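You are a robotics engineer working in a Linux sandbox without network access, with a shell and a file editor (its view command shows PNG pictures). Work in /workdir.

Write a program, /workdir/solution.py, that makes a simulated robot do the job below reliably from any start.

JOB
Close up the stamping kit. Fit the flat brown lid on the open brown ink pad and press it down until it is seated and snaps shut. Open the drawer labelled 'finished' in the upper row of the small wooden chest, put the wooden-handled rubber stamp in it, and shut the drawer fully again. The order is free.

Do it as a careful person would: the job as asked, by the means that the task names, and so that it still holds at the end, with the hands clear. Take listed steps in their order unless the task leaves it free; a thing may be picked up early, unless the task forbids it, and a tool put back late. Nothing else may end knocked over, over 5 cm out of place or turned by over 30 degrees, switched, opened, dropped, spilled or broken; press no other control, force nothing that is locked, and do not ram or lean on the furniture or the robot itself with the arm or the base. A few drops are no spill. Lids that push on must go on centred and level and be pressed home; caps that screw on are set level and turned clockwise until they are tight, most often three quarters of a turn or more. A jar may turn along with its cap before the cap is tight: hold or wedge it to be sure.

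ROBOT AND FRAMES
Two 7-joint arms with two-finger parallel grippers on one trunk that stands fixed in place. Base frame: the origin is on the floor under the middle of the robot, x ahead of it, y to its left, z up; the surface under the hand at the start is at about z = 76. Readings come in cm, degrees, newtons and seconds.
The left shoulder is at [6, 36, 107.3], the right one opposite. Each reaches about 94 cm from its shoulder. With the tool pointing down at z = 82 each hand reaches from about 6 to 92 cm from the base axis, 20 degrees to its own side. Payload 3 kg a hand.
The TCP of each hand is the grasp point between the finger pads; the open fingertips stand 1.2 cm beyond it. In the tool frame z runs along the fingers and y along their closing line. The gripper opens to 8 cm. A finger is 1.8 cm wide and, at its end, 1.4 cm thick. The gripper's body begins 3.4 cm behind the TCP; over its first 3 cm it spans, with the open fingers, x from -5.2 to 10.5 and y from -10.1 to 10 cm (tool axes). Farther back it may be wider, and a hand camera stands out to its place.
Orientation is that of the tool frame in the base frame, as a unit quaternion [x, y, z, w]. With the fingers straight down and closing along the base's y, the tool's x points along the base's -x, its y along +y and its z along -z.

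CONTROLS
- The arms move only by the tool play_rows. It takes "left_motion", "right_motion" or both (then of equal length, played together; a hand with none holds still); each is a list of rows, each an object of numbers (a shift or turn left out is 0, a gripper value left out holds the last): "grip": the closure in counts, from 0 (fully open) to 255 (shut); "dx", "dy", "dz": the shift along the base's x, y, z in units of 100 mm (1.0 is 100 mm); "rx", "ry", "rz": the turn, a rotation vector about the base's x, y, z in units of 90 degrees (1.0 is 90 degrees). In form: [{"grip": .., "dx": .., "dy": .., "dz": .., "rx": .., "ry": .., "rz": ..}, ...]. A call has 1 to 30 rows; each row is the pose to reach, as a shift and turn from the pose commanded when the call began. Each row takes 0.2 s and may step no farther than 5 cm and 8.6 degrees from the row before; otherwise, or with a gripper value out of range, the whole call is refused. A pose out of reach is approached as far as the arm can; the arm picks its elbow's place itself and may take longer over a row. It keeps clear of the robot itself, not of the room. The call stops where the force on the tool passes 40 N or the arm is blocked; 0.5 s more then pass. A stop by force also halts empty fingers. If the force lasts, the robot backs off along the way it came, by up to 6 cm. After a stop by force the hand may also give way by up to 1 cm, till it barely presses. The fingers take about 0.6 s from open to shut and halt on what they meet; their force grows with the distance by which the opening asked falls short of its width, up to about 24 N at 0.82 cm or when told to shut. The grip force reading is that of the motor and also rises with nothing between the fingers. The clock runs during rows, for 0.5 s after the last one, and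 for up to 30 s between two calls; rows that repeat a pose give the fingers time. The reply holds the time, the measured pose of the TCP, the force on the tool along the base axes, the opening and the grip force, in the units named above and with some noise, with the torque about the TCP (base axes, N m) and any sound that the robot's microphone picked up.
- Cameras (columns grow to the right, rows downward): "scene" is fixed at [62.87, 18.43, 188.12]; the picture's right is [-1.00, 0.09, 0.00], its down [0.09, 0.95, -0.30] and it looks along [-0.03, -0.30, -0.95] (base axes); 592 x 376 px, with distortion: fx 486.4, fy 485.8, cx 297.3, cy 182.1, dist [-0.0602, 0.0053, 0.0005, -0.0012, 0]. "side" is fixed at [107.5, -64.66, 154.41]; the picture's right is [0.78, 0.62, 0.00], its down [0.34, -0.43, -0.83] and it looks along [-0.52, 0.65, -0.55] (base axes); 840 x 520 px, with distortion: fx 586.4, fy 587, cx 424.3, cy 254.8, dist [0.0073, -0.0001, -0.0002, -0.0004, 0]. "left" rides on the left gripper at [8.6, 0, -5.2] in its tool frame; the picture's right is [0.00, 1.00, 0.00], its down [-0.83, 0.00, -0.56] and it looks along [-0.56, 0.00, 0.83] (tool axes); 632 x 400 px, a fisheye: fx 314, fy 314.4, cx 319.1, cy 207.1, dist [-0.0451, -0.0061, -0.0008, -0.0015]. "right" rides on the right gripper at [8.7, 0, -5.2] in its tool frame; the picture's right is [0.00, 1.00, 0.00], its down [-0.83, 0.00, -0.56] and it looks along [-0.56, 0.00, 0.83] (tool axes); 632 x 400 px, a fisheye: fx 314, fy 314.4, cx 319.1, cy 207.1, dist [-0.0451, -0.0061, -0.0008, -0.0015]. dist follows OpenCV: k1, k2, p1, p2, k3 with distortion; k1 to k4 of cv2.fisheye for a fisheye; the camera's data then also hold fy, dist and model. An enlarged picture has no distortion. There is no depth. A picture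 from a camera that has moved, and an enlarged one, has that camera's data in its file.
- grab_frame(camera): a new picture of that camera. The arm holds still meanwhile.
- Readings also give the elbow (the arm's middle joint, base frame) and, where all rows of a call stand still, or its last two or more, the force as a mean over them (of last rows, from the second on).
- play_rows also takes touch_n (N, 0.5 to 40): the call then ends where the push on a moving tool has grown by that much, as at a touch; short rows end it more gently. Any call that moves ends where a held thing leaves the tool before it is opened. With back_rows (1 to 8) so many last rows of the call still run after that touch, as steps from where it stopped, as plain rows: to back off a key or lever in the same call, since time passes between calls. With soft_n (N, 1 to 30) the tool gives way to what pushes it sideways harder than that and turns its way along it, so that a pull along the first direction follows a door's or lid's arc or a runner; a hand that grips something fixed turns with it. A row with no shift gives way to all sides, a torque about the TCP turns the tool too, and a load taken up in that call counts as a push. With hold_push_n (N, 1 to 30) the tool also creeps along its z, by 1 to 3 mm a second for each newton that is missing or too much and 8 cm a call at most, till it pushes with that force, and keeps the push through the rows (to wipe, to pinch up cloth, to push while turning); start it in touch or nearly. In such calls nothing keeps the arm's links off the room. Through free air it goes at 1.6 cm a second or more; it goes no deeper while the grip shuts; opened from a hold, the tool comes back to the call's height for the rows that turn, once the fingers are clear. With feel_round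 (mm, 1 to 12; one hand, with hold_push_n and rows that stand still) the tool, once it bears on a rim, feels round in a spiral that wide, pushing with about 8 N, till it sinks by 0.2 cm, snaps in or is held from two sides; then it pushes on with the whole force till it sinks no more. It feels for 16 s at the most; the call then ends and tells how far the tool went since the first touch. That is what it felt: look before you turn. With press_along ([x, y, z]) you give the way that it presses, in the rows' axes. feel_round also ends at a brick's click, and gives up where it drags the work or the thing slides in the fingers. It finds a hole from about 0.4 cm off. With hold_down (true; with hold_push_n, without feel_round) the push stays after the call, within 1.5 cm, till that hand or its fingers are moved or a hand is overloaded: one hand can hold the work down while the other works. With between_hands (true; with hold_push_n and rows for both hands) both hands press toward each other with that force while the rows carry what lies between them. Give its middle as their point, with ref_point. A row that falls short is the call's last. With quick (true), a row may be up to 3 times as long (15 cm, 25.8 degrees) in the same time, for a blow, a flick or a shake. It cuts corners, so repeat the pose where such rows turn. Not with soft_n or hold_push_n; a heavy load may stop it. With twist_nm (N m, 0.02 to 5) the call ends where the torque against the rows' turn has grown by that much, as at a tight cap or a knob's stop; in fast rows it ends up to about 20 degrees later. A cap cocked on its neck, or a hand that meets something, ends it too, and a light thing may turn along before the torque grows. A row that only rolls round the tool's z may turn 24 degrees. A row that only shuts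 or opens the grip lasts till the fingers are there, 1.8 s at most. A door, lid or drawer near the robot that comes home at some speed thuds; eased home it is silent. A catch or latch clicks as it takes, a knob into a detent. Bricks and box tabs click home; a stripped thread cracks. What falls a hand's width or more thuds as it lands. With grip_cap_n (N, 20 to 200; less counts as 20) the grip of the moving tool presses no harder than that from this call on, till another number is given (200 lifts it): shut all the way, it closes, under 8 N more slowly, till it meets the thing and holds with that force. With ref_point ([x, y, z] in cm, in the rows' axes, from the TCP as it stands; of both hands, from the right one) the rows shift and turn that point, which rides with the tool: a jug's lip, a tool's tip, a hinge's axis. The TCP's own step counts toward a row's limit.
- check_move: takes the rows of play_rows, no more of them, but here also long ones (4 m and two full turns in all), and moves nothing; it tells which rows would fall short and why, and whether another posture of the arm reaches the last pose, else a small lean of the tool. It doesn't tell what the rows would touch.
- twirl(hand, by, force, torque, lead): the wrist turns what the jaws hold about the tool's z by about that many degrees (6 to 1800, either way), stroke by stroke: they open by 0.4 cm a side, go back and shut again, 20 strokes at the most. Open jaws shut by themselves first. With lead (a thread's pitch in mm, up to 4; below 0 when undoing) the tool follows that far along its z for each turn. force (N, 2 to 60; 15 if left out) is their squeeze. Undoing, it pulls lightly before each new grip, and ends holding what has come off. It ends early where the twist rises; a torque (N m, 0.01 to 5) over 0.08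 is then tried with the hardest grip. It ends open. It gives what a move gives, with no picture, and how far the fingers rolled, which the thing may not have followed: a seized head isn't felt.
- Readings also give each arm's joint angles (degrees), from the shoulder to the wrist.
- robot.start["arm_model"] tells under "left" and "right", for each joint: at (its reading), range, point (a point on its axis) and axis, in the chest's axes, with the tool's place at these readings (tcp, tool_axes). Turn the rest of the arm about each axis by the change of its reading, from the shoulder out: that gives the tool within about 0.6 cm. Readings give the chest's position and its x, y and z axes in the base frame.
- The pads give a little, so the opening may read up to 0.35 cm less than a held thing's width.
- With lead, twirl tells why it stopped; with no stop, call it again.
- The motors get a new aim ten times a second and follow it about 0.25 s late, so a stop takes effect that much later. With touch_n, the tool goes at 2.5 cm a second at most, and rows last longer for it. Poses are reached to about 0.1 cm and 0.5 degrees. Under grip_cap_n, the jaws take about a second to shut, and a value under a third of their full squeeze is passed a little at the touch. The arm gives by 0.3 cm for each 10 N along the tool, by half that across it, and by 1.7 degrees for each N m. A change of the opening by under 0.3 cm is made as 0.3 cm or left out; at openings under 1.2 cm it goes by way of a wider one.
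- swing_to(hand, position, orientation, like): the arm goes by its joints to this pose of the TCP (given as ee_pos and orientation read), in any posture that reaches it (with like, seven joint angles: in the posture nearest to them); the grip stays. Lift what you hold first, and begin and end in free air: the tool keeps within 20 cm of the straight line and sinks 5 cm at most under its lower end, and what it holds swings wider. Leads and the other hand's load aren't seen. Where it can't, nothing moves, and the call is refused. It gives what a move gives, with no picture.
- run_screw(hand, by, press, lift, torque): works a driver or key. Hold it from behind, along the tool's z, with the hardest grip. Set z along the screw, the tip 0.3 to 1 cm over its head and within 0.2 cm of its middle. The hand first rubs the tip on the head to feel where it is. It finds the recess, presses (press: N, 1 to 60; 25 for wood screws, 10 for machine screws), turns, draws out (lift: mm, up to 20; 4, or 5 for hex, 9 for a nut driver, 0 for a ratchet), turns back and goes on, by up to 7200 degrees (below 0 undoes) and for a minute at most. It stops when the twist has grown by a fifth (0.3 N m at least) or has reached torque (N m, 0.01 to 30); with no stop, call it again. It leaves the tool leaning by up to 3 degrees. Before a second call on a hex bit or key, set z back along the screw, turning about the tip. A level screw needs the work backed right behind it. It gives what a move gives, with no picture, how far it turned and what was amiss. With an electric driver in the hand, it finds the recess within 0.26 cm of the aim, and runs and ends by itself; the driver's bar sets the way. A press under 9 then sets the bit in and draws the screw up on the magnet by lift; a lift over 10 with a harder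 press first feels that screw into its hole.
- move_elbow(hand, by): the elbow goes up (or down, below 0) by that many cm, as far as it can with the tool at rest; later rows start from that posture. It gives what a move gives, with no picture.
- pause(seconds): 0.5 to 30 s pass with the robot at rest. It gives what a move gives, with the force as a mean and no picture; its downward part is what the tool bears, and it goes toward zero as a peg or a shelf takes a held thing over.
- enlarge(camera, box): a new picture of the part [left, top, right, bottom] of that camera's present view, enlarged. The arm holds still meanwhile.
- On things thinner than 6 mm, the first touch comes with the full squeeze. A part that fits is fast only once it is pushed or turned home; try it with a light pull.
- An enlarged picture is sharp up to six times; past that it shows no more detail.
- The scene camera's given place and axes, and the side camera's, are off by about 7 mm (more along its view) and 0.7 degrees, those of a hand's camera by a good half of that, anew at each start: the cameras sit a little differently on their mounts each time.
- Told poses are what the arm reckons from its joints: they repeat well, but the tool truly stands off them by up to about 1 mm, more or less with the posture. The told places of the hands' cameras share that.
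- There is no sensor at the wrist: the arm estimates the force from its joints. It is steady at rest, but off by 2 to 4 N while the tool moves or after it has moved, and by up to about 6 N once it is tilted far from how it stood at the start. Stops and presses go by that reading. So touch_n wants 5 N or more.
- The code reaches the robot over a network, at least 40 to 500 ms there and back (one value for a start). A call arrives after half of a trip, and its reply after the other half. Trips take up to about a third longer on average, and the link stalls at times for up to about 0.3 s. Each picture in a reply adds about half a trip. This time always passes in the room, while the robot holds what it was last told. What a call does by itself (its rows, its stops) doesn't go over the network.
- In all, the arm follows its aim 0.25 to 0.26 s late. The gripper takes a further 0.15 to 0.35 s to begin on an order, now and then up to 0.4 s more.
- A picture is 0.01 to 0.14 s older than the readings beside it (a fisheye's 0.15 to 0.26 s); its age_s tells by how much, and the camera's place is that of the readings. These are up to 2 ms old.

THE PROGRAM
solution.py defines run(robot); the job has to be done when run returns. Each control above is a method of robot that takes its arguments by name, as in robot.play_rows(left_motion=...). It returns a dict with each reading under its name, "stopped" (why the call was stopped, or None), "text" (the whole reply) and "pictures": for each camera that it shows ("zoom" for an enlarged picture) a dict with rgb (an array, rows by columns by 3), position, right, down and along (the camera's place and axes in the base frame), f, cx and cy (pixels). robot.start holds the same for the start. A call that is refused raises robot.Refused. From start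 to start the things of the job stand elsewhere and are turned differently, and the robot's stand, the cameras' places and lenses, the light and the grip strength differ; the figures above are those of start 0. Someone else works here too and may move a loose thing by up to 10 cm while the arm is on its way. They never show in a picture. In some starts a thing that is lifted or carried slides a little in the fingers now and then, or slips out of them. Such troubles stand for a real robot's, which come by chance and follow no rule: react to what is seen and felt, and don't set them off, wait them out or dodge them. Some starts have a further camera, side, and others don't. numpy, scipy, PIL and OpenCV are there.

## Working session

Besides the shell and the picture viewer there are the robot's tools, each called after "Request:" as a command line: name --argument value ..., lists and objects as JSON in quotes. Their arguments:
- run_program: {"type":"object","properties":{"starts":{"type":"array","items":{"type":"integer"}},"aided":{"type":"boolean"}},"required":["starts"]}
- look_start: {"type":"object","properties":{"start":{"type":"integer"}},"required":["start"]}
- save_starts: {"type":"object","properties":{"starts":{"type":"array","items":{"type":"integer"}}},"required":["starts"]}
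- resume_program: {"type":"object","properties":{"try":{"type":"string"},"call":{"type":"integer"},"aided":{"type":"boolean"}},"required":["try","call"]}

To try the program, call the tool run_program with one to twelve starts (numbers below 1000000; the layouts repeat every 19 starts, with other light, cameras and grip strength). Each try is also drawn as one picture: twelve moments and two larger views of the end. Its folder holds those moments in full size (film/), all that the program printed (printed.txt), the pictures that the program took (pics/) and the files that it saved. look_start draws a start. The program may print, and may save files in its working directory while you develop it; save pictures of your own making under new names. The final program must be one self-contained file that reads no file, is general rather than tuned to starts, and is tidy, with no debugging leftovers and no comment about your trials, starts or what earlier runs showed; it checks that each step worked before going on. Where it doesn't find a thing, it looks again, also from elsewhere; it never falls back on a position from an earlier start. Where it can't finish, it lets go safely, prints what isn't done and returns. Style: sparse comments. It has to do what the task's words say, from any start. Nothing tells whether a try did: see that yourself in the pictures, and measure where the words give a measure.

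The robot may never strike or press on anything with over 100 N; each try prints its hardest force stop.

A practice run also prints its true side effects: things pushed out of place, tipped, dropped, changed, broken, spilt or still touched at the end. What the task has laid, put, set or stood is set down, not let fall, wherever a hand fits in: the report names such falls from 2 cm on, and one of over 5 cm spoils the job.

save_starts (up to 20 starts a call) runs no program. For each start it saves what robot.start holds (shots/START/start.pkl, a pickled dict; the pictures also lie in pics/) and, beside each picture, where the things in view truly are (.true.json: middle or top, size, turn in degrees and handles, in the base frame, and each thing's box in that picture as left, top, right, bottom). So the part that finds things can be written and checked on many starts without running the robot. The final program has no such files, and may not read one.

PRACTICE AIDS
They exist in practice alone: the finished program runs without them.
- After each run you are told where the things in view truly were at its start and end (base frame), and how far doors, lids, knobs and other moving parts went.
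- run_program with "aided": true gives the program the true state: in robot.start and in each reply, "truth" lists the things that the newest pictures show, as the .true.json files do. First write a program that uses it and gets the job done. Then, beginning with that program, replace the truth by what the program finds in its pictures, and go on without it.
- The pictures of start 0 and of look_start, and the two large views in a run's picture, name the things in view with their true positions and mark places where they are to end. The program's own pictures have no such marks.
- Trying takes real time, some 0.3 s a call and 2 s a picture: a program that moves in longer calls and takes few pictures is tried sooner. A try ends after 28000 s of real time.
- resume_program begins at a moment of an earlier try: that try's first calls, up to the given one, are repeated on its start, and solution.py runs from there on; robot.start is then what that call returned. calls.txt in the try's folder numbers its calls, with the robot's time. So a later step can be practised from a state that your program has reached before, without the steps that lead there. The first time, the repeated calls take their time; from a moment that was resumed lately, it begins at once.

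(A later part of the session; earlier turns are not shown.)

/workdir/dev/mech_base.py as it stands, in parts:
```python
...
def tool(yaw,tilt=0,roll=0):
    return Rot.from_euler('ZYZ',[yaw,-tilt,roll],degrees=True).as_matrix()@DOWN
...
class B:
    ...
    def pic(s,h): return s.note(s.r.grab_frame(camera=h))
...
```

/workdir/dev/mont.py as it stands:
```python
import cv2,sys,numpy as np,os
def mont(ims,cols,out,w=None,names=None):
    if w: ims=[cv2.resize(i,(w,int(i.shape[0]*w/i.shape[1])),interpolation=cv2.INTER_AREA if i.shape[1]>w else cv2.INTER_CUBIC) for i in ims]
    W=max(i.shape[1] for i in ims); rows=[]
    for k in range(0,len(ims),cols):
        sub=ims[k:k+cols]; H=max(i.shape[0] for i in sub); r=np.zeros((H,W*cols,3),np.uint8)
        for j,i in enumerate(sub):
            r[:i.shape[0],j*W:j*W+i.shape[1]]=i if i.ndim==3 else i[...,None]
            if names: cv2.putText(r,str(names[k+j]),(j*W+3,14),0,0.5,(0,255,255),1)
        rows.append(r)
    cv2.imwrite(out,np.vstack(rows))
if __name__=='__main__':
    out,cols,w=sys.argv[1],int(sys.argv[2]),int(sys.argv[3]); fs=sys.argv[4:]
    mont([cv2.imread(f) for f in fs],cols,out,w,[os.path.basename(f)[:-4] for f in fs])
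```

Request:
run_program --starts '[1,2,8,11,12,15,18,22]' --aided true

```text
start 1: the program ran to its end; ended at 35 s after 27 calls; force stops 0; side effects: none; picture: runs/004_start1/film.png
truly, at the start (base frame, cm): dye ink pad middle [49.4, -2.5, 76.6], turned 159.0 degrees; finished drawer middle [90.1, 8.7, 89.1], slid to 0.0 (shut 0.0, open 12.0); rubber stamp middle [65.6, -15.8, 78.9], turned 65.0 degrees
truly, at the end (base frame, cm): dye ink pad middle [49.4, -2.5, 76.6], turned 159.0 degrees; finished drawer middle [90.1, 8.7, 89.1], slid to 0.0 (shut 0.0, open 12.0); rubber stamp middle [65.6, -15.8, 78.9], turned 65.0 degrees; ink pad lid middle [65.0, 10.0, 76.5], turned -90.0 degrees; powder tray middle [77.5, -11.2, 78.3], turned -90.0 degrees; magnets drawer middle [90.1, 8.7, 79.5], slid to 0.0 (shut 0.0, open 12.0)
truly, parts that move: finished drawer slides from 0 (shut) to 120 (open) mm: 0 at the start, 0 to 0 on the way, 0 at the end; circles drawer slides from 0 (shut) to 120 (open) mm: 0 at the start, 0 to 0 on the way, 0 at the end; rings drawer slides from 0 (shut) to 120 (open) mm: 0 at the start, 0 to 0 on the way, 0 at the end; domes drawer slides from 0 (shut) to 120 (open) mm: 0 at the start, 0 to 0 on the way, 0 at the end; magnets drawer slides from 0 (shut) to 120 (open) mm: 0 at the start, 0 to 0 on the way, 0 at the end; caps drawer slides from 0 (shut) to 120 (open) mm: 0 at the start, 0 to 0 on the way, 0 at the end
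op 8.0 0.0 None [17, 18, 10, 118, -4, 45, 29] {}
lid [('dye ink pad', [49.4, -2.5, 76.6]), ('rubber stamp', [65.6, -15.8, 78.9]), ('ink pad lid', [65.0, 10.0, 76.5])]
move left [64.68, 10.88, 85.36] [0.574, 0.819, -0.002, 0.001] F [-0.5, 0.9, 0.4] T [-0.13, -0.09, 0.23] op 8.0 0.1 None [6, 33, 18, 107, -15, 42, -38] {}
lid [('dye ink pad', [49.4, -2.5, 76.6]), ('rubber stamp', [65.6, -15.8, 78.9]), ('ink pad lid', [65.0, 10.0, 76.5])]
move left [64.78, 9.17, 85.46] [-0.572, 0.82, -0.001, -0.002] F [-0.7, 1.7, -0.6] T [-0.12, -0.01, 0.12] op 8.0 0.1 None [32, 33, -8, 105, 7, 42, 90] {}
lid [('dye ink pad', [49.4, -2.5, 76.6]), ('rubber stamp', [65.6, -15.8, 78.9]), ('ink pad lid', [65.0, 10.0, 76.5])]
move left [65.14, 10.02, 83.72] [-0.002, 1.0, -0.001, 0.002] F [1.0, -1.0, 1.4] T [0.01, 0.1, 0.28] op 8.0 0.0 None [19, 35, 5, 105, -4, 40, 27] {}
lid [('dye ink pad', [49.4, -2.5, 76.6]), ('rubber stamp', [65.6, -15.8, 78.9]), ('ink pad lid', [65.0, 10.0, 76.5])]
move left [44.99, 20.02, 104.97] [-0.002, 1.0, -0.001, 0.003] F [0.4, -0.2, -0.8] T [0.04, -0.05, 0.02] op 8.0 0.0 None [16, -21, 6, 144, 2, 56, 21] {}
move left [39.94, 41.98, 118.04] [0.0, 1.0, 0.001, 0.0] F [-0.7, -0.3, -1.4] T [0.0, -0.13, -0.01] op 8.0 0.1 None [5, -40, -11, 139, -7, 81, -2] {}
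move right [65.61, -15.78, 105.0] [0.0, 1.0, -0.002, 0.001] F [0.6, -0.9, -1.0] T [0.07, 0.07, -0.15] op 8.0 0.1 None [14, 15, 5, 102, -2, 63, 20] {}
move right [59.6, -15.83, 95.29] [0.0, 1.0, 0.002, 0.002] F [0.9, -1.0, 0.8] T [0.21, 0.33, -0.06] op 8.0 0.1 None [15, 12, 6, 121, -2, 46, 22] {}
stamp [('dye ink pad', [49.4, -2.5, 76.6]), ('rubber stamp', [65.6, -15.8, 78.9]), ('ink pad lid', [65.0, 10.0, 76.5])]
move right [64.98, -16.45, 87.79] [-0.342, 0.94, 0.002, -0.003] F [-0.3, 0.1, 0.0] T [0.05, 0.03, -0.04] op 8.0 0.2 None [9, 27, 9, 111, -6, 42, -18] {}
stamp [('dye ink pad', [49.4, -2.5, 76.6]), ('rubber stamp', [65.6, -15.8, 78.9]), ('ink pad lid', [96.2, -39.8, 77.5])]
move right [43.39, -2.48, 92.96] [-0.001, 1.0, -0.004, 0.001] F [-0.1, 0.5, 1.0] T [0.03, -0.03, -0.04] op 8.0 0.0 None [28, 5, 14, 136, -2, 40, 44] {}
pad [('dye ink pad', [49.4, -2.5, 76.6]), ('rubber stamp', [65.6, -15.8, 78.9]), ('ink pad lid', [65.0, 10.0, 76.5])]
move right [48.14, -1.74, 86.4] [0.257, 0.966, 0.0, 0.0] F [0.0, -1.0, 0.4] T [0.18, 0.01, 0.0] op 8.0 0.0 None [30, 18, 9, 129, -5, 33, 72] {}
pad [('dye ink pad', [49.4, -2.5, 76.6]), ('rubber stamp', [65.6, -15.8, 78.9]), ('ink pad lid', [65.0, 10.0, 76.5])]

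start 2: the program ran to its end; ended at 37 s after 27 calls; force stops 0; side effects: none; picture: runs/004_start2/film.png
truly, at the start (base frame, cm): dye ink pad middle [36.6, 14.4, 76.6], turned 39.0 degrees; finished drawer middle [80.1, 13.7, 89.1], slid to 0.0 (shut 0.0, open 12.0); rubber stamp middle [34.3, -24.2, 78.9], turned -15.0 degrees
truly, at the end (base frame, cm): dye ink pad middle [36.6, 14.4, 76.6], turned 39.0 degrees; finished drawer middle [80.1, 13.7, 89.1], slid to 0.0 (shut 0.0, open 12.0); rubber stamp middle [34.3, -24.2, 78.9], turned -15.0 degrees; ink pad lid middle [55.0, 15.0, 76.5], turned -90.0 degrees; powder tray middle [67.5, -6.2, 78.3], turned -90.0 degrees
truly, parts that move: finished drawer slides from 0 (shut) to 120 (open) mm: 0 at the start, 0 to 0 on the way, 0 at the end; circles drawer slides from 0 (shut) to 120 (open) mm: 0 at the start, 0 to 0 on the way, 0 at the end; rings drawer slides from 0 (shut) to 120 (open) mm: 0 at the start, 0 to 0 on the way, 0 at the end; domes drawer slides from 0 (shut) to 120 (open) mm: 0 at the start, 0 to 0 on the way, 0 at the end; caps drawer slides from 0 (shut) to 120 (open) mm: 0 at the start, 0 to 0 on the way, 0 at the end; magnets drawer slides from 0 (shut) to 120 (open) mm: 0 at the start, 0 to 0 on the way, 0 at the end
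 8.0 0.0 None [10, 1, 16, 141, 0, 38, 26] {}
lid [('dye ink pad', [36.6, 14.4, 76.6]), ('rubber stamp', [34.3, -24.2, 78.9]), ('ink pad lid', [55.0, 15.0, 76.5])]
move left [54.72, 15.89, 85.37] [0.574, 0.819, 0.002, 0.0] F [1.4, 0.1, -1.3] T [-0.13, 0.16, -0.01] op 8.0 0.0 None [4, 18, 18, 132, -11, 31, -40] {}
lid [('dye ink pad', [36.6, 14.4, 76.6]), ('rubber stamp', [34.3, -24.2, 78.9]), ('ink pad lid', [55.0, 15.0, 76.5])]
move left [54.7, 14.16, 85.47] [-0.574, 0.819, 0.0, -0.001] F [2.0, 1.0, -1.4] T [-0.18, 0.27, -0.14] op 8.0 0.0 None [28, 18, -4, 131, 3, 31, 92] {}
lid [('dye ink pad', [36.6, 14.4, 76.6]), ('rubber stamp', [34.3, -24.2, 78.9]), ('ink pad lid', [55.0, 15.0, 76.5])]
move left [55.16, 14.97, 83.7] [0.003, 1.0, 0.002, -0.001] F [1.9, 0.7, -1.8] T [-0.13, 0.29, -0.02] op 8.0 0.1 None [16, 21, 7, 130, -5, 29, 27] {}
lid [('dye ink pad', [36.6, 14.4, 76.6]), ('rubber stamp', [34.3, -24.2, 78.9]), ('ink pad lid', [55.0, 15.0, 76.5])]
move left [45.0, 19.98, 105.03] [0.001, 1.0, 0.001, 0.0] F [1.7, 1.4, -1.7] T [-0.35, 0.16, -0.16] op 8.0 0.0 None [14, -20, 8, 143, 3, 57, 20] {}
move left [40.01, 42.05, 117.98] [-0.001, 1.0, -0.002, 0.0] F [1.5, 0.9, -0.5] T [-0.21, 0.25, -0.02] op 8.0 0.1 None [3, -40, -10, 139, -6, 81, -4] {}
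move right [34.23, -24.24, 104.98] [0.001, 1.0, 0.0, -0.001] F [0.0, 1.4, 0.0] T [-0.06, 0.06, -0.08] op 8.0 0.0 None [19, -44, 4, 161, 3, 63, 20] {}
move right [28.42, -24.19, 95.31] [0.0, 1.0, 0.0, 0.0] F [1.6, 0.2, 0.9] T [0.11, 0.16, -0.07] op 8.0 0.1 None [-18, -72, 58, 174, 56, 76, -13] {}
stamp [('dye ink pad', [36.6, 14.4, 76.6]), ('rubber stamp', [34.3, -24.2, 78.9]), ('ink pad lid', [55.0, 15.0, 76.5])]
move right [33.55, -24.79, 87.83] [-0.342, 0.94, 0.0, 0.002] F [0.5, 1.2, -1.0] T [-0.12, -0.02, -0.14] op 8.0 0.0 None [-35, -46, 75, 169, 66, 50, -62] {}
stamp [('dye ink pad', [36.6, 14.4, 76.6]), ('rubber stamp', [34.3, -24.2, 78.9]), ('ink pad lid', [55.0, 15.0, 76.5])]
move right [30.68, 14.45, 92.96] [0.0, 1.0, -0.001, -0.002] F [0.7, -1.0, 0.5] T [0.35, 0.08, -0.05] op 8.0 0.0 None [-43, -58, 96, 119, 64, 71, 24] {}
pad [('dye ink pad', [36.6, 14.4, 76.6]), ('rubber stamp', [34.3, -24.2, 78.9]), ('ink pad lid', [55.0, 15.0, 76.5])]
move right [35.28, 15.07, 86.31] [0.26, 0.966, 0.002, 0.001] F [0.5, 0.3, 1.4] T [0.09, -0.09, 0.05] op 8.0 0.1 None [-54, -65, 104, 114, 72, 68, 50] {}
pad [('dye ink pad', [36.6, 14.4, 76.6]), ('rubber stamp', [34.3, -24.2, 78.9]), ('ink pad lid', [55.0, 15.0, 76.5])]

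start 8: the program ran to its end; ended at 44 s after 27 calls; force stops 0; side effects: none; picture: runs/004_start8/film.png
truly, at the start (base frame, cm): dye ink pad middle [47.1, -14.4, 76.6], turned -140.0 degrees; finished drawer middle [85.1, 3.7, 89.1], slid to 0.0 (shut 0.0, open 12.0); rubber stamp middle [57.2, -6.6, 78.9], turned 114.0 degrees
truly, at the end (base frame, cm): dye ink pad middle [47.1, -14.4, 76.6], turned -140.0 degrees; finished drawer middle [85.1, 3.7, 89.1], slid to 0.0 (shut 0.0, open 12.0); rubber stamp middle [57.2, -6.6, 78.9], turned 114.0 degrees; ink pad lid middle [60.0, 5.0, 76.5], turned -90.0 degrees; powder tray middle [72.5, -16.2, 78.3], turned -90.0 degrees; magnets drawer middle [85.1, 3.7, 79.5], slid to 0.0 (shut 0.0, open 12.0); disc magnet middle [87.1, 1.3, 77.8], turned -90.0 degrees
truly, parts that move: finished drawer slides from 0 (shut) to 120 (open) mm: 0 at the start, 0 to 0 on the way, 0 at the end; circles drawer slides from 0 (shut) to 120 (open) mm: 0 at the start, 0 to 0 on the way, 0 at the end; rings drawer slides from 0 (shut) to 120 (open) mm: 0 at the start, 0 to 0 on the way, 0 at the end; domes drawer slides from 0 (shut) to 120 (open) mm: 0 at the start, 0 to 0 on the way, 0 at the end; caps drawer slides from 0 (shut) to 120 (open) mm: 0 at the start, 0 to 0 on the way, 0 at the end; magnets drawer slides from 0 (shut) to 120 (open) mm: 0 at the start, 0 to 0 on the way, 0 at the end
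 0.09] op 7.99 0.0 None [22, 15, 11, 122, -5, 43, 36] {}
lid [('dye ink pad', [47.1, -14.4, 76.6]), ('rubber stamp', [57.2, -6.6, 78.9]), ('ink pad lid', [60.0, 5.0, 76.5])]
move left [59.74, 5.92, 85.43] [0.572, 0.82, 0.0, 0.0] F [-0.5, 0.5, 0.4] T [-0.08, -0.04, 0.15] op 7.99 0.0 None [11, 30, 19, 112, -15, 40, -31] {}
lid [('dye ink pad', [47.1, -14.4, 76.6]), ('rubber stamp', [57.2, -6.6, 78.9]), ('ink pad lid', [60.0, 5.0, 76.5])]
move left [59.63, 4.13, 85.45] [-0.574, 0.819, -0.003, -0.002] F [0.6, 0.1, -0.9] T [0.19, -0.02, 0.03] op 7.99 0.1 None [37, 30, -6, 111, 6, 39, 97] {}
lid [('dye ink pad', [47.1, -14.4, 76.6]), ('rubber stamp', [57.2, -6.6, 78.9]), ('ink pad lid', [60.0, 5.0, 76.5])]
move left [60.29, 5.01, 83.76] [0.004, 1.0, 0.0, 0.003] F [0.4, 1.5, 1.4] T [-0.15, 0.01, -0.11] op 7.99 0.0 None [24, 32, 6, 111, -5, 38, 33] {}
lid [('dye ink pad', [47.1, -14.4, 76.6]), ('rubber stamp', [57.2, -6.6, 78.9]), ('ink pad lid', [60.0, 5.0, 76.5])]
move left [44.93, 20.0, 104.96] [0.002, 1.0, -0.001, 0.003] F [-0.3, 1.0, -0.5] T [-0.1, -0.21, 0.05] op 7.99 0.1 None [18, -21, 5, 144, 2, 56, 21] {}
move left [40.0, 42.06, 118.01] [0.0, 1.0, -0.001, 0.001] F [1.0, -0.3, 0.5] T [0.01, 0.05, 0.06] op 7.99 0.0 None [7, -40, -13, 139, -8, 81, -2] {}
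move right [57.17, -6.64, 105.03] [-0.001, 1.0, 0.001, 0.0] F [0.6, -0.4, 1.1] T [-0.05, 0.1, -0.13] op 7.99 0.0 None [14, 9, 16, 111, -3, 61, 32] {}
move right [51.3, -6.6, 95.34] [-0.001, 1.0, 0.001, 0.0] F [-0.1, -0.6, 1.7] T [0.02, 0.05, 0.01] op 7.99 0.1 None [16, 8, 17, 128, -3, 45, 35] {}
stamp [('dye ink pad', [47.1, -14.4, 76.6]), ('rubber stamp', [57.2, -6.6, 78.9]), ('ink pad lid', [60.0, 5.0, 76.5])]
move right [56.5, -7.19, 87.75] [-0.341, 0.94, -0.002, -0.003] F [0.5, 0.6, 1.1] T [-0.04, 0.14, -0.09] op 7.99 0.0 None [11, 23, 18, 120, -12, 39, -2] {}
stamp [('dye ink pad', [47.1, -14.4, 76.6]), ('rubber stamp', [57.2, -6.6, 78.9]), ('ink pad lid', [60.0, 5.0, 76.5])]
move right [41.12, -14.4, 93.0] [0.002, 1.0, -0.001, 0.003] F [0.2, 0.3, 1.5] T [0.02, 0.11, -0.18] op 7.99 0.1 None [13, -10, 19, 153, 5, 36, 28] {}
pad [('dye ink pad', [47.1, -14.4, 76.6]), ('rubber stamp', [57.2, -6.6, 78.9]), ('ink pad lid', [60.0, 5.0, 76.5])]
move right [45.82, -13.65, 86.32] [0.258, 0.966, -0.001, 0.001] F [0.5, 0.6, 1.2] T [-0.05, 0.12, 0.05] op 7.99 0.0 None [10, 8, 18, 146, -6, 27, 63] {}
pad [('dye ink pad', [47.1, -14.4, 76.6]), ('rubber stamp', [57.2, -6.6, 78.9]), ('ink pad lid', [60.0, 5.0, 76.5])]

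start 11: the program ran to its end; ended at 33 s after 27 calls; force stops 0; side effects: none; picture: runs/004_start11/film.png
truly, at the start (base frame, cm): dye ink pad middle [36.0, 1.6, 76.6], turned 167.0 degrees; finished drawer middle [80.1, 8.7, 89.1], slid to 0.0 (shut 0.0, open 12.0); rubber stamp middle [39.9, -14.6, 78.9], turned -1.0 degrees
truly, at the end (base frame, cm): dye ink pad middle [36.0, 1.6, 76.6], turned 167.0 degrees; finished drawer middle [80.1, 8.7, 89.1], slid to 0.0 (shut 0.0, open 12.0); rubber stamp middle [39.9, -14.6, 78.9], turned -1.0 degrees; ink pad lid middle [55.0, 10.0, 76.5], turned -90.0 degrees; powder tray middle [67.5, -11.2, 78.3], turned -90.0 degrees
truly, parts that move: finished drawer slides from 0 (shut) to 120 (open) mm: 0 at the start, 0 to 0 on the way, 0 at the end; circles drawer slides from 0 (shut) to 120 (open) mm: 0 at the start, 0 to 0 on the way, 0 at the end; rings drawer slides from 0 (shut) to 120 (open) mm: 0 at the start, 0 to 0 on the way, 0 at the end; domes drawer slides from 0 (shut) to 120 (open) mm: 0 at the start, 0 to 0 on the way, 0 at the end; magnets drawer slides from 0 (shut) to 120 (open) mm: 0 at the start, 0 to 0 on the way, 0 at the end; caps drawer slides from 0 (shut) to 120 (open) mm: 0 at the start, 0 to 0 on the way, 0 at the end
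0.1 None [15, 5, 16, 136, -2, 39, 33] {}
lid [('dye ink pad', [36.0, 1.6, 76.6]), ('rubber stamp', [39.9, -14.6, 78.9]), ('ink pad lid', [55.0, 10.0, 76.5])]
move left [54.7, 10.92, 85.43] [0.575, 0.818, -0.001, -0.001] F [-1.9, -0.3, -1.9] T [0.02, -0.22, 0.14] op 7.99 0.1 None [7, 21, 20, 128, -13, 33, -34] {}
lid [('dye ink pad', [36.0, 1.6, 76.6]), ('rubber stamp', [39.9, -14.6, 78.9]), ('ink pad lid', [55.0, 10.0, 76.5])]
move left [54.65, 9.12, 85.4] [-0.575, 0.818, 0.003, -0.001] F [-0.8, 2.2, -1.2] T [-0.02, 0.03, 0.1] op 7.99 0.0 None [33, 21, -4, 126, 3, 34, 97] {}
lid [('dye ink pad', [36.0, 1.6, 76.6]), ('rubber stamp', [39.9, -14.6, 78.9]), ('ink pad lid', [55.0, 10.0, 76.5])]
move left [55.26, 10.0, 83.66] [0.002, 1.0, 0.0, -0.002] F [-0.7, -0.1, -1.2] T [-0.06, -0.2, 0.05] op 7.99 0.0 None [20, 24, 8, 126, -6, 31, 32] {}
lid [('dye ink pad', [36.0, 1.6, 76.6]), ('rubber stamp', [39.9, -14.6, 78.9]), ('ink pad lid', [55.0, 10.0, 76.5])]
move left [44.91, 19.96, 105.04] [0.002, 1.0, -0.001, 0.0] F [0.6, 0.6, -1.8] T [0.13, -0.01, 0.19] op 7.99 0.0 None [15, -21, 7, 144, 3, 57, 20] {}
move left [39.97, 42.08, 118.05] [-0.002, 1.0, 0.0, -0.002] F [-0.8, 1.1, -0.8] T [-0.03, -0.01, 0.24] op 7.99 0.2 None [4, -40, -10, 138, -7, 81, -3] {}
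move right [39.87, -14.66, 105.0] [0.0, 1.0, -0.003, -0.001] F [0.5, 0.2, -0.8] T [0.01, 0.0, 0.03] op 7.99 0.2 None [16, -25, 15, 147, 7, 58, 26] {}
move right [33.94, -14.6, 95.31] [0.0, 1.0, 0.001, 0.002] F [-0.2, 0.3, -2.1] T [0.04, 0.12, 0.18] op 7.99 0.0 None [20, -25, 19, 162, 12, 42, 29] {}
stamp [('dye ink pad', [36.0, 1.6, 76.6]), ('rubber stamp', [39.9, -14.6, 78.9]), ('ink pad lid', [55.0, 10.0, 76.5])]
move right [39.26, -15.18, 87.75] [-0.343, 0.939, -0.001, -0.003] F [0.8, -0.7, 0.0] T [0.03, 0.23, 0.07] op 7.99 0.0 None [20, -4, 13, 157, 2, 26, -9] {}
stamp [('dye ink pad', [36.0, 1.6, 76.6]), ('rubber stamp', [39.9, -14.6, 78.9]), ('ink pad lid', [55.0, 10.0, 76.5])]
move right [29.96, 1.58, 93.06] [-0.001, 1.0, -0.001, 0.001] F [-1.1, 0.8, -0.1] T [-0.04, -0.17, 0.0] op 7.99 0.1 None [28, -5, 30, 147, 4, 37, 55] {}
pad [('dye ink pad', [36.0, 1.6, 76.6]), ('rubber stamp', [39.9, -14.6, 78.9]), ('ink pad lid', [55.0, 10.0, 76.5])]
move right [34.75, 2.29, 86.26] [0.261, 0.965, 0.004, 0.0] F [-0.9, 0.6, -0.9] T [-0.15, -0.03, 0.21] op 7.99 0.1 None [27, 11, 25, 142, -10, 28, 90] {}
pad [('dye ink pad', [36.0, 1.6, 76.6]), ('rubber stamp', [39.9, -14.6, 78.9]), ('ink pad lid', [55.0, 10.0, 76.5])]

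start 12: the program ran to its end; ended at 41 s after 27 calls; force stops 0; side effects: none; picture: runs/004_start12/film.png
truly, at the start (base frame, cm): dye ink pad middle [54.8, -8.1, 76.6], turned -79.0 degrees; finished drawer middle [85.1, 3.7, 89.1], slid to 0.0 (shut 0.0, open 12.0); rubber stamp middle [56.5, -38.0, 78.9], turned 39.0 degrees
truly, at the end (base frame, cm): dye ink pad middle [54.8, -8.1, 76.6], turned -79.0 degrees; finished drawer middle [85.1, 3.7, 89.1], slid to 0.0 (shut 0.0, open 12.0); rubber stamp middle [56.5, -38.0, 78.9], turned 39.0 degrees; ink pad lid middle [60.0, 5.0, 76.5], turned -90.0 degrees; powder tray middle [72.5, -16.2, 78.3], turned -90.0 degrees; magnets drawer middle [85.1, 3.7, 79.5], slid to 0.0 (shut 0.0, open 12.0); disc magnet middle [87.1, 1.3, 77.8], turned -90.0 degrees; disc magnet middle [87.0, 6.1, 77.8], turned -90.0 degrees; circles drawer middle [85.1, 16.5, 89.1], slid to 0.0 (shut 0.0, open 12.0); domes drawer middle [85.1, 16.5, 79.5], slid to 0.0 (shut 0.0, open 12.0); findings chest middle [87.9, 16.5, 86.0], turned -90.0 degrees; picture circle middle [91.3, 14.1, 87.2], turned 160.0 degrees
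truly, parts that move: finished drawer slides from 0 (shut) to 120 (open) mm: 0 at the start, 0 to 0 on the way, 0 at the end; circles drawer slides from 0 (shut) to 120 (open) mm: 0 at the start, 0 to 0 on the way, 0 at the end; rings drawer slides from 0 (shut) to 120 (open) mm: 0 at the start, 0 to 0 on the way, 0 at the end; domes drawer slides from 0 (shut) to 120 (open) mm: 0 at the start, 0 to 0 on the way, 0 at the end; magnets drawer slides from 0 (shut) to 120 (open) mm: 0 at the start, 0 to 0 on the way, 0 at the end; caps drawer slides from 0 (shut) to 120 (open) mm: 0 at the start, 0 to 0 on the way, 0 at the end; punch lever turns from 0 (shut) to 14 (open) degrees: -0 at the start, -0 to -0 on the way, -0 at the end
4, 0.0] op 8.0 0.1 None [19, 15, 14, 122, -6, 44, 37] {}
lid [('dye ink pad', [54.8, -8.1, 76.6]), ('rubber stamp', [56.5, -38.0, 78.9]), ('ink pad lid', [60.0, 5.0, 76.5])]
move left [59.71, 5.9, 85.43] [0.574, 0.819, 0.001, 0.0] F [2.6, -0.4, 1.8] T [0.19, 0.26, 0.06] op 8.0 0.2 None [9, 31, 21, 112, -17, 40, -30] {}
lid [('dye ink pad', [54.8, -8.1, 76.6]), ('rubber stamp', [56.5, -38.0, 78.9]), ('ink pad lid', [60.0, 5.0, 76.5])]
move left [59.71, 4.1, 85.36] [-0.574, 0.819, -0.001, 0.001] F [1.5, 0.4, 1.2] T [0.01, 0.03, 0.03] op 8.0 0.0 None [35, 30, -4, 111, 4, 39, 99] {}
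lid [('dye ink pad', [54.8, -8.1, 76.6]), ('rubber stamp', [56.5, -38.0, 78.9]), ('ink pad lid', [60.0, 5.0, 76.5])]
move left [60.18, 5.01, 83.84] [0.001, 1.0, 0.002, -0.003] F [2.6, 0.2, 1.4] T [0.01, 0.18, 0.03] op 8.0 0.1 None [22, 32, 8, 110, -7, 38, 34] {}
lid [('dye ink pad', [54.8, -8.1, 76.6]), ('rubber stamp', [56.5, -38.0, 78.9]), ('ink pad lid', [60.0, 5.0, 76.5])]
move left [44.96, 19.97, 104.96] [0.001, 1.0, -0.001, -0.001] F [1.0, -0.8, 2.7] T [0.15, -0.12, 0.08] op 8.0 0.0 None [15, -20, 7, 144, 3, 57, 20] {}
move left [39.99, 42.02, 117.99] [0.001, 1.0, -0.001, -0.001] F [1.4, -0.1, 0.3] T [0.14, -0.01, -0.05] op 8.0 0.0 None [4, -40, -11, 139, -7, 81, -3] {}
move right [56.58, -38.02, 104.94] [-0.001, 1.0, 0.002, -0.001] F [-1.3, 1.7, 0.1] T [-0.31, 0.0, -0.08] op 8.0 0.0 None [2, -6, -4, 128, 0, 57, -2] {}
move right [50.47, -38.02, 95.31] [-0.001, 1.0, 0.002, 0.0] F [0.1, 2.3, 1.2] T [-0.3, 0.12, -0.02] op 8.0 0.1 None [1, -7, -4, 146, 0, 41, -2] {}
stamp [('dye ink pad', [54.8, -8.1, 76.6]), ('rubber stamp', [56.5, -38.0, 78.9]), ('ink pad lid', [91.2, -44.8, 77.5])]
move right [55.86, -38.58, 87.83] [-0.34, 0.94, -0.005, 0.002] F [-0.7, 0.3, 1.8] T [-0.23, -0.04, 0.0] op 8.0 0.2 None [0, 10, -3, 138, 0, 31, -43] {}
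stamp [('dye ink pad', [54.8, -8.1, 76.6]), ('rubber stamp', [56.5, -38.0, 78.9]), ('ink pad lid', [91.2, -44.8, 77.5])]
move right [48.79, -8.07, 93.0] [-0.002, 1.0, 0.001, 0.003] F [-0.9, -0.2, 1.1] T [-0.09, 0.07, 0.09] op 8.0 0.1 None [23, 6, 10, 135, -2, 39, 34] {}
pad [('dye ink pad', [54.8, -8.1, 76.6]), ('rubber stamp', [56.5, -38.0, 78.9]), ('ink pad lid', [60.0, 5.0, 76.5])]
move right [53.54, -7.42, 86.32] [0.262, 0.965, 0.003, -0.001] F [-1.3, 1.3, 1.5] T [-0.23, 0.0, -0.03] op 8.0 0.0 None [26, 20, 5, 127, -3, 34, 63] {}
pad [('dye ink pad', [54.8, -8.1, 76.6]), ('rubber stamp', [56.5, -38.0, 78.9]), ('ink pad lid', [60.0, 5.0, 76.5])]

start 15: the program ran to its end; ended at 34 s after 27 calls; force stops 0; side effects: none; picture: runs/004_start15/film.png
truly, at the start (base frame, cm): dye ink pad middle [47.1, -8.1, 76.6], turned 26.0 degrees; finished drawer middle [80.1, 3.7, 89.1], slid to 0.0 (shut 0.0, open 12.0); rubber stamp middle [46.9, -21.1, 78.9], turned -87.0 degrees
truly, at the end (base frame, cm): dye ink pad middle [47.1, -8.1, 76.6], turned 26.0 degrees; finished drawer middle [80.1, 3.7, 89.1], slid to 0.0 (shut 0.0, open 12.0); rubber stamp middle [41.8, -24.2, 78.9], turned -92.0 degrees; ink pad lid middle [55.0, 5.0, 76.5], turned -90.0 degrees; powder tray middle [67.5, -16.2, 78.3], turned -90.0 degrees; magnets drawer middle [80.1, 3.7, 79.5], slid to 0.0 (shut 0.0, open 12.0); disc magnet middle [82.1, 1.3, 77.8], turned -90.0 degrees; disc magnet middle [82.1, 6.1, 77.8], turned -90.0 degrees; circles drawer middle [80.1, 16.5, 89.1], slid to 0.0 (shut 0.0, open 12.0); domes drawer middle [80.1, 16.5, 79.5], slid to 0.0 (shut 0.0, open 12.0)
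truly, parts that move: finished drawer slides from 0 (shut) to 120 (open) mm: 0 at the start, 0 to 0 on the way, 0 at the end; circles drawer slides from 0 (shut) to 120 (open) mm: 0 at the start, 0 to 0 on the way, 0 at the end; rings drawer slides from 0 (shut) to 120 (open) mm: 0 at the start, 0 to 0 on the way, 0 at the end; domes drawer slides from 0 (shut) to 120 (open) mm: 0 at the start, 0 to 0 on the way, 0 at the end; magnets drawer slides from 0 (shut) to 120 (open) mm: 0 at the start, 0 to 0 on the way, 0 at the end; caps drawer slides from 0 (shut) to 120 (open) mm: 0 at the start, 0 to 0 on the way, 0 at the end
9, 0.3, 1.0] T [0.15, 0.18, -0.02] op 8.0 0.0 None [24, 9, 12, 131, -3, 40, 38] {}
lid [('dye ink pad', [47.1, -8.1, 76.6]), ('rubber stamp', [46.9, -21.1, 78.9]), ('ink pad lid', [55.0, 5.0, 76.5])]
move left [54.71, 5.88, 85.37] [0.575, 0.818, 0.002, 0.0] F [0.7, -0.8, 2.0] T [0.33, 0.09, 0.2] op 8.0 0.1 None [14, 24, 18, 122, -13, 35, -30] {}
lid [('dye ink pad', [47.1, -8.1, 76.6]), ('rubber stamp', [46.9, -21.1, 78.9]), ('ink pad lid', [55.0, 5.0, 76.5])]
move left [54.69, 4.15, 85.44] [-0.575, 0.818, -0.003, -0.002] F [1.3, 0.0, 0.6] T [0.09, 0.12, -0.03] op 8.0 0.1 None [40, 24, -6, 121, 5, 35, 100] {}
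lid [('dye ink pad', [47.1, -8.1, 76.6]), ('rubber stamp', [46.9, -21.1, 78.9]), ('ink pad lid', [55.0, 5.0, 76.5])]
move left [55.2, 4.98, 83.74] [0.002, 1.0, 0.0, 0.003] F [1.2, -1.3, 2.5] T [0.12, 0.03, 0.12] op 8.0 0.1 None [26, 26, 6, 121, -5, 33, 35] {}
lid [('dye ink pad', [47.1, -8.1, 76.6]), ('rubber stamp', [46.9, -21.1, 78.9]), ('ink pad lid', [55.0, 5.0, 76.5])]
move left [44.99, 20.0, 104.96] [0.001, 1.0, 0.0, 0.003] F [0.5, -0.3, 1.1] T [0.0, -0.05, 0.11] op 8.0 0.0 None [19, -21, 3, 144, 1, 56, 21] {}
move left [39.93, 42.0, 118.05] [0.002, 1.0, 0.001, 0.002] F [1.6, -0.8, 1.2] T [0.36, 0.11, 0.03] op 8.0 0.1 None [9, -41, -14, 139, -9, 81, -1] {}
move right [46.89, -21.08, 105.0] [0.0, 1.0, -0.001, -0.001] F [0.1, 0.2, 3.0] T [-0.04, 0.04, 0.03] op 8.0 0.1 None [8, -18, 11, 141, 4, 57, 17] {}
move right [40.95, -21.18, 95.3] [0.0, 1.0, 0.0, 0.0] F [2.4, 1.3, 3.3] T [-0.18, 0.27, 0.01] op 8.0 0.0 None [10, -19, 13, 158, 6, 41, 18] {}
stamp [('dye ink pad', [47.1, -8.1, 76.6]), ('rubber stamp', [46.9, -21.1, 78.9]), ('ink pad lid', [55.0, 5.0, 76.5])]
move right [46.26, -21.66, 87.73] [-0.344, 0.939, 0.003, 0.0] F [0.3, 0.0, 2.9] T [-0.02, 0.08, 0.09] op 8.0 0.0 None [11, 1, 9, 151, 0, 28, -21] {}
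stamp [('dye ink pad', [47.1, -8.1, 76.6]), ('rubber stamp', [41.8, -24.2, 78.9]), ('ink pad lid', [55.0, 5.0, 76.5])]
move right [41.1, -8.08, 93.04] [0.001, 1.0, -0.003, -0.002] F [2.0, 2.2, 0.4] T [-0.21, 0.08, 0.1] op 8.0 0.0 None [19, -4, 20, 146, 2, 38, 37] {}
pad [('dye ink pad', [47.1, -8.1, 76.6]), ('rubber stamp', [41.8, -24.2, 78.9]), ('ink pad lid', [55.0, 5.0, 76.5])]
move right [45.77, -7.4, 86.32] [0.26, 0.966, 0.001, 0.004] F [-0.4, 0.2, 3.7] T [-0.11, 0.04, -0.04] op 8.0 0.1 None [20, 12, 15, 140, -7, 29, 71] {}
pad [('dye ink pad', [47.1, -8.1, 76.6]), ('rubber stamp', [41.8, -24.2, 78.9]), ('ink pad lid', [55.0, 5.0, 76.5])]

start 18: the program ran to its end; ended at 36 s after 27 calls; force stops 0; side effects: none; picture: runs/004_start18/film.png
truly, at the start (base frame, cm): dye ink pad middle [56.1, 7.7, 76.6], turned -110.0 degrees; finished drawer middle [90.1, 3.7, 89.1], slid to 0.0 (shut 0.0, open 12.0); rubber stamp middle [50.3, -36.9, 78.9], turned -145.0 degrees
truly, at the end (base frame, cm): dye ink pad middle [56.1, 7.7, 76.6], turned -110.0 degrees; finished drawer middle [90.1, 3.7, 89.1], slid to 0.0 (shut 0.0, open 12.0); rubber stamp middle [50.3, -36.9, 78.9], turned -145.0 degrees; ink pad lid middle [65.0, 5.0, 76.5], turned -90.0 degrees; powder tray middle [77.5, -16.2, 78.3], turned -90.0 degrees; magnets drawer middle [90.1, 3.7, 79.5], slid to 0.0 (shut 0.0, open 12.0); circles drawer middle [90.1, 16.5, 89.1], slid to 0.0 (shut 0.0, open 12.0); domes drawer middle [90.1, 16.5, 79.5], slid to 0.0 (shut 0.0, open 12.0); disc magnet middle [92.1, 6.1, 77.8], turned -90.0 degrees; disc magnet middle [92.1, 1.3, 77.8], turned -90.0 degrees; findings chest middle [92.9, 16.5, 86.0], turned -90.0 degrees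; rings drawer middle [90.1, 29.3, 89.1], slid to 0.0 (shut 0.0, open 12.0); caps drawer middle [90.1, 29.3, 79.5], slid to 0.0 (shut 0.0, open 12.0); picture circle middle [96.3, 14.1, 87.2], turned 160.0 degrees; blank bottle cap middle [92.1, 26.8, 77.8], turned -21.0 degrees; picture circle middle [96.3, 18.9, 87.2], turned 110.0 degrees
truly, parts that move: finished drawer slides from 0 (shut) to 120 (open) mm: 0 at the start, 0 to 0 on the way, 0 at the end; circles drawer slides from 0 (shut) to 120 (open) mm: 0 at the start, 0 to 0 on the way, 0 at the end; rings drawer slides from 0 (shut) to 120 (open) mm: 0 at the start, 0 to 0 on the way, 0 at the end; domes drawer slides from 0 (shut) to 120 (open) mm: 0 at the start, 0 to 0 on the way, 0 at the end; magnets drawer slides from 0 (shut) to 120 (open) mm: 0 at the start, 0 to 0 on the way, 0 at the end; caps drawer slides from 0 (shut) to 120 (open) mm: 0 at the start, 0 to 0 on the way, 0 at the end
2] op 7.99 0.0 None [24, 21, 7, 112, -4, 47, 33] {}
lid [('dye ink pad', [56.1, 7.7, 76.6]), ('rubber stamp', [50.3, -36.9, 78.9]), ('ink pad lid', [65.0, 5.0, 76.5])]
move left [64.66, 5.92, 85.42] [0.575, 0.818, 0.0, -0.003] F [-1.0, -0.5, 0.4] T [0.06, 0.12, -0.07] op 7.99 0.1 None [12, 36, 16, 101, -14, 45, -35] {}
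lid [('dye ink pad', [56.1, 7.7, 76.6]), ('rubber stamp', [50.3, -36.9, 78.9]), ('ink pad lid', [65.0, 5.0, 76.5])]
move left [64.73, 4.12, 85.37] [-0.575, 0.818, 0.001, 0.003] F [-1.3, 0.1, 0.9] T [0.13, -0.19, 0.0] op 7.99 0.2 None [37, 37, -10, 99, 8, 44, 94] {}
lid [('dye ink pad', [56.1, 7.7, 76.6]), ('rubber stamp', [50.3, -36.9, 78.9]), ('ink pad lid', [65.0, 5.0, 76.5])]
move left [65.18, 5.01, 83.81] [0.003, 1.0, 0.004, 0.0] F [-2.0, -1.4, 0.6] T [0.34, -0.17, 0.12] op 7.99 0.0 None [25, 38, 4, 99, -4, 43, 30] {}
lid [('dye ink pad', [56.1, 7.7, 76.6]), ('rubber stamp', [50.3, -36.9, 78.9]), ('ink pad lid', [65.0, 5.0, 76.5])]
move left [45.02, 20.02, 104.97] [0.002, 1.0, 0.003, 0.001] F [-1.7, -0.6, -1.4] T [0.28, -0.06, 0.17] op 7.99 0.0 None [20, -20, 2, 144, 1, 57, 22] {}
move left [39.94, 42.0, 118.04] [-0.001, 1.0, -0.001, -0.004] F [-1.0, 0.7, 0.3] T [0.08, -0.1, -0.09] op 7.99 0.1 None [9, -40, -14, 138, -9, 82, 0] {}
move right [50.27, -36.96, 105.03] [-0.001, 1.0, -0.001, 0.001] F [-2.6, 0.3, 0.1] T [-0.09, -0.23, 0.18] op 7.99 0.0 None [3, -17, -4, 140, -1, 56, 0] {}
move right [44.35, -36.84, 95.22] [0.0, 1.0, 0.003, -0.002] F [-1.1, 0.0, 0.2] T [0.02, -0.08, 0.08] op 7.99 0.1 None [2, -17, -4, 157, -1, 40, 0] {}
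stamp [('dye ink pad', [56.1, 7.7, 76.6]), ('rubber stamp', [50.3, -36.9, 78.9]), ('ink pad lid', [65.0, 5.0, 76.5])]
move right [49.63, -37.5, 87.85] [-0.34, 0.941, -0.002, 0.001] F [-1.9, -0.2, 1.4] T [0.02, -0.08, -0.06] op 7.99 0.0 None [6, 2, -8, 150, 0, 28, -42] {}
stamp [('dye ink pad', [56.1, 7.7, 76.6]), ('rubber stamp', [50.3, -36.9, 78.9]), ('ink pad lid', [65.0, 5.0, 76.5])]
move right [50.07, 7.69, 92.94] [-0.002, 1.0, 0.001, 0.001] F [-0.7, -0.6, 0.8] T [0.0, -0.07, 0.12] op 7.99 0.1 None [36, 22, 10, 111, -5, 47, 48] {}
pad [('dye ink pad', [56.1, 7.7, 76.6]), ('rubber stamp', [50.3, -36.9, 78.9]), ('ink pad lid', [65.0, 5.0, 76.5])]
move right [54.87, 8.4, 86.36] [0.26, 0.966, -0.001, 0.001] F [-1.4, -0.2, 1.5] T [-0.03, -0.03, 0.12] op 7.99 0.2 None [39, 34, 3, 102, -3, 44, 74] {}
pad [('dye ink pad', [56.1, 7.7, 76.6]), ('rubber stamp', [50.3, -36.9, 78.9]), ('ink pad lid', [65.0, 5.0, 76.5])]

start 22: the program ran to its end; ended at 36 s after 27 calls; force stops 0; side effects: none; picture: runs/004_start22/film.png
truly, at the start (base frame, cm): dye ink pad middle [43.9, -21.3, 76.6], turned -81.0 degrees; finished drawer middle [80.1, 13.7, 89.1], slid to 0.0 (shut 0.0, open 12.0); rubber stamp middle [44.9, -3.8, 78.9], turned -95.0 degrees
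truly, at the end (base frame, cm): dye ink pad middle [43.9, -21.3, 76.6], turned -81.0 degrees; finished drawer middle [80.1, 13.7, 89.1], slid to 0.0 (shut 0.0, open 12.0); rubber stamp middle [44.9, -3.8, 78.9], turned -95.0 degrees; powder tray middle [67.5, -6.2, 78.3], turned -90.0 degrees; picture bottle cap middle [75.3, -34.2, 76.4], turned -50.0 degrees; ink pad lid middle [55.0, 15.0, 76.5], turned -90.0 degrees; small tissue middle [76.5, -38.9, 76.3], its own corners [[72.9, -37.9, 76.2], [74.6, -42.1, 76.2], [80.1, -39.9, 76.2], [78.5, -35.7, 76.2]], 100% lying open
truly, parts that move: finished drawer slides from 0 (shut) to 120 (open) mm: 0 at the start, 0 to 0 on the way, 0 at the end; circles drawer slides from 0 (shut) to 120 (open) mm: 0 at the start, 0 to 0 on the way, 0 at the end; rings drawer slides from 0 (shut) to 120 (open) mm: 0 at the start, 0 to 0 on the way, 0 at the end; domes drawer slides from 0 (shut) to 120 (open) mm: 0 at the start, 0 to 0 on the way, 0 at the end; caps drawer slides from 0 (shut) to 120 (open) mm: 0 at the start, 0 to 0 on the way, 0 at the end; magnets drawer slides from 0 (shut) to 120 (open) mm: 0 at the start, 0 to 0 on the way, 0 at the end
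5] op 7.99 0.1 None [10, 1, 16, 141, -1, 38, 26] {}
lid [('dye ink pad', [43.9, -21.3, 76.6]), ('rubber stamp', [44.9, -3.8, 78.9]), ('ink pad lid', [55.0, 15.0, 76.5])]
move left [54.72, 15.92, 85.44] [0.572, 0.82, -0.004, 0.001] F [2.0, 0.7, 0.9] T [0.03, 0.29, -0.07] op 7.99 0.0 None [3, 18, 19, 132, -10, 31, -40] {}
lid [('dye ink pad', [43.9, -21.3, 76.6]), ('rubber stamp', [44.9, -3.8, 78.9]), ('ink pad lid', [55.0, 15.0, 76.5])]
move left [54.65, 14.06, 85.42] [-0.574, 0.819, 0.0, -0.003] F [1.9, 1.7, 0.8] T [-0.15, 0.25, -0.03] op 7.99 0.1 None [28, 18, -4, 131, 3, 32, 92] {}
lid [('dye ink pad', [43.9, -21.3, 76.6]), ('rubber stamp', [44.9, -3.8, 78.9]), ('ink pad lid', [55.0, 15.0, 76.5])]
move left [55.26, 15.03, 83.78] [0.003, 1.0, 0.001, -0.002] F [1.5, 0.6, 0.1] T [0.09, 0.17, -0.06] op 7.99 0.1 None [15, 21, 7, 130, -5, 30, 26] {}
lid [('dye ink pad', [43.9, -21.3, 76.6]), ('rubber stamp', [44.9, -3.8, 78.9]), ('ink pad lid', [55.0, 15.0, 76.5])]
move left [44.93, 19.99, 104.97] [0.002, 1.0, 0.0, 0.001] F [1.3, 1.5, 0.4] T [-0.07, 0.23, 0.0] op 7.99 0.0 None [14, -21, 8, 144, 3, 57, 20] {}
move left [39.96, 42.06, 118.04] [-0.002, 1.0, 0.0, 0.0] F [1.3, 1.1, 1.4] T [-0.04, 0.19, 0.02] op 7.99 0.2 None [3, -40, -10, 139, -6, 81, -3] {}
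move right [44.91, -3.81, 104.98] [0.0, 1.0, -0.002, 0.002] F [-1.5, 1.5, -0.5] T [-0.28, -0.28, -0.03] op 7.99 0.0 None [21, -6, 18, 129, 2, 57, 38] {}
move right [38.9, -3.77, 95.24] [0.0, 1.0, 0.002, -0.002] F [-0.9, -0.5, 1.1] T [0.11, -0.07, 0.0] op 7.99 0.1 None [23, -5, 21, 143, 3, 41, 42] {}
stamp [('dye ink pad', [43.9, -21.3, 76.6]), ('rubber stamp', [44.9, -3.8, 78.9]), ('ink pad lid', [55.0, 15.0, 76.5])]
move right [44.25, -4.4, 87.83] [-0.344, 0.939, 0.002, 0.003] F [-2.8, 1.5, 1.1] T [-0.16, -0.37, 0.03] op 7.99 0.0 None [20, 11, 19, 138, -6, 31, 4] {}
stamp [('dye ink pad', [43.9, -21.3, 76.6]), ('rubber stamp', [44.9, -3.8, 78.9]), ('ink pad lid', [55.0, 15.0, 76.5])]
move right [37.9, -21.33, 92.97] [0.002, 1.0, 0.0, -0.003] F [-3.0, 1.6, 0.3] T [0.04, -0.24, -0.22] op 7.99 0.1 None [13, -20, 13, 164, 8, 37, 19] {}
pad [('dye ink pad', [43.9, -21.3, 76.6]), ('rubber stamp', [44.9, -3.8, 78.9]), ('ink pad lid', [55.0, 15.0, 76.5])]
move right [42.68, -20.59, 86.37] [0.259, 0.966, 0.0, 0.0] F [-2.8, 0.3, 0.7] T [-0.14, -0.19, -0.03] op 7.99 0.0 None [5, 0, 18, 157, 0, 24, 52] {}
pad [('dye ink pad', [43.9, -21.3, 76.6]), ('rubber stamp', [44.9, -3.8, 78.9]), ('ink pad lid', [55.0, 15.0, 76.5])]
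```

```bash
cd /workdir
ls runs/004_start1; cat > dev/v0.py <<'E'
import numpy as np,cv2,pickle,glob,json
from scipy.spatial.transform import Rotation as Rot
class View:
    def __init__(s,pic):
        s.rgb=pic['rgb']; s.pic=pic
        s.pos=np.array(pic['position'],float)
        s.R=Rot.from_matrix(np.array([pic['right'],pic['down'],pic['along']]).T).as_matrix()
    def project(s,P):
        c=(np.asarray(P,float)-s.pos)@s.R; p=s.pic
        r=np.hypot(c[...,0],c[...,1])+1e-9
        if p.get('model')=='fisheye':
            t=np.arctan2(r,c[...,2]); k=p['dist']; t2=t*t
            g=t*(1+t2*(k[0]+t2*(k[1]+t2*(k[2]+t2*k[3]))))/r
        else: g=1/c[...,2]
        return np.stack([c[...,0]*g*p['f']+p['cx'],c[...,1]*g*p.get('fy',p['f'])+p['cy']],-1)
    def warp(s,o,u,v,nu,nv):
        a,b=np.meshgrid(np.arange(nu),np.arange(nv))
        uv=s.project(np.array(o)+a[...,None]*np.array(u)+b[...,None]*np.array(v)).astype(np.float32)
        return cv2.remap(s.rgb,uv[...,0],uv[...,1],cv2.INTER_CUBIC)
def load(f):
    p=json.load(open(f+'.json')); p['rgb']=cv2.imread(f+'.png')[...,::-1].copy(); return p
E
cat > dev/t1.py <<'E'
import sys; sys.path.insert(0,'/workdir/dev')
from v0 import *; from mont import mont
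ims=[]
for s in [1,2,8,11,12,15,18,22]:
    D=pickle.load(open(f'/workdir/runs/004_start{s}/data.pkl','rb'))
    for d in D[:2]:
        ims.append(View(d['pic']).warp([100,45,76],[0,-.3,0],[-.3,0,0],340,250)[...,::-1])
mont(ims,4,'/workdir/tmp/a.png')
E
python3 dev/t1.py
```

```text
calls.txt
data.pkl
film
film.png
pics
printed.txt
solution.py
```

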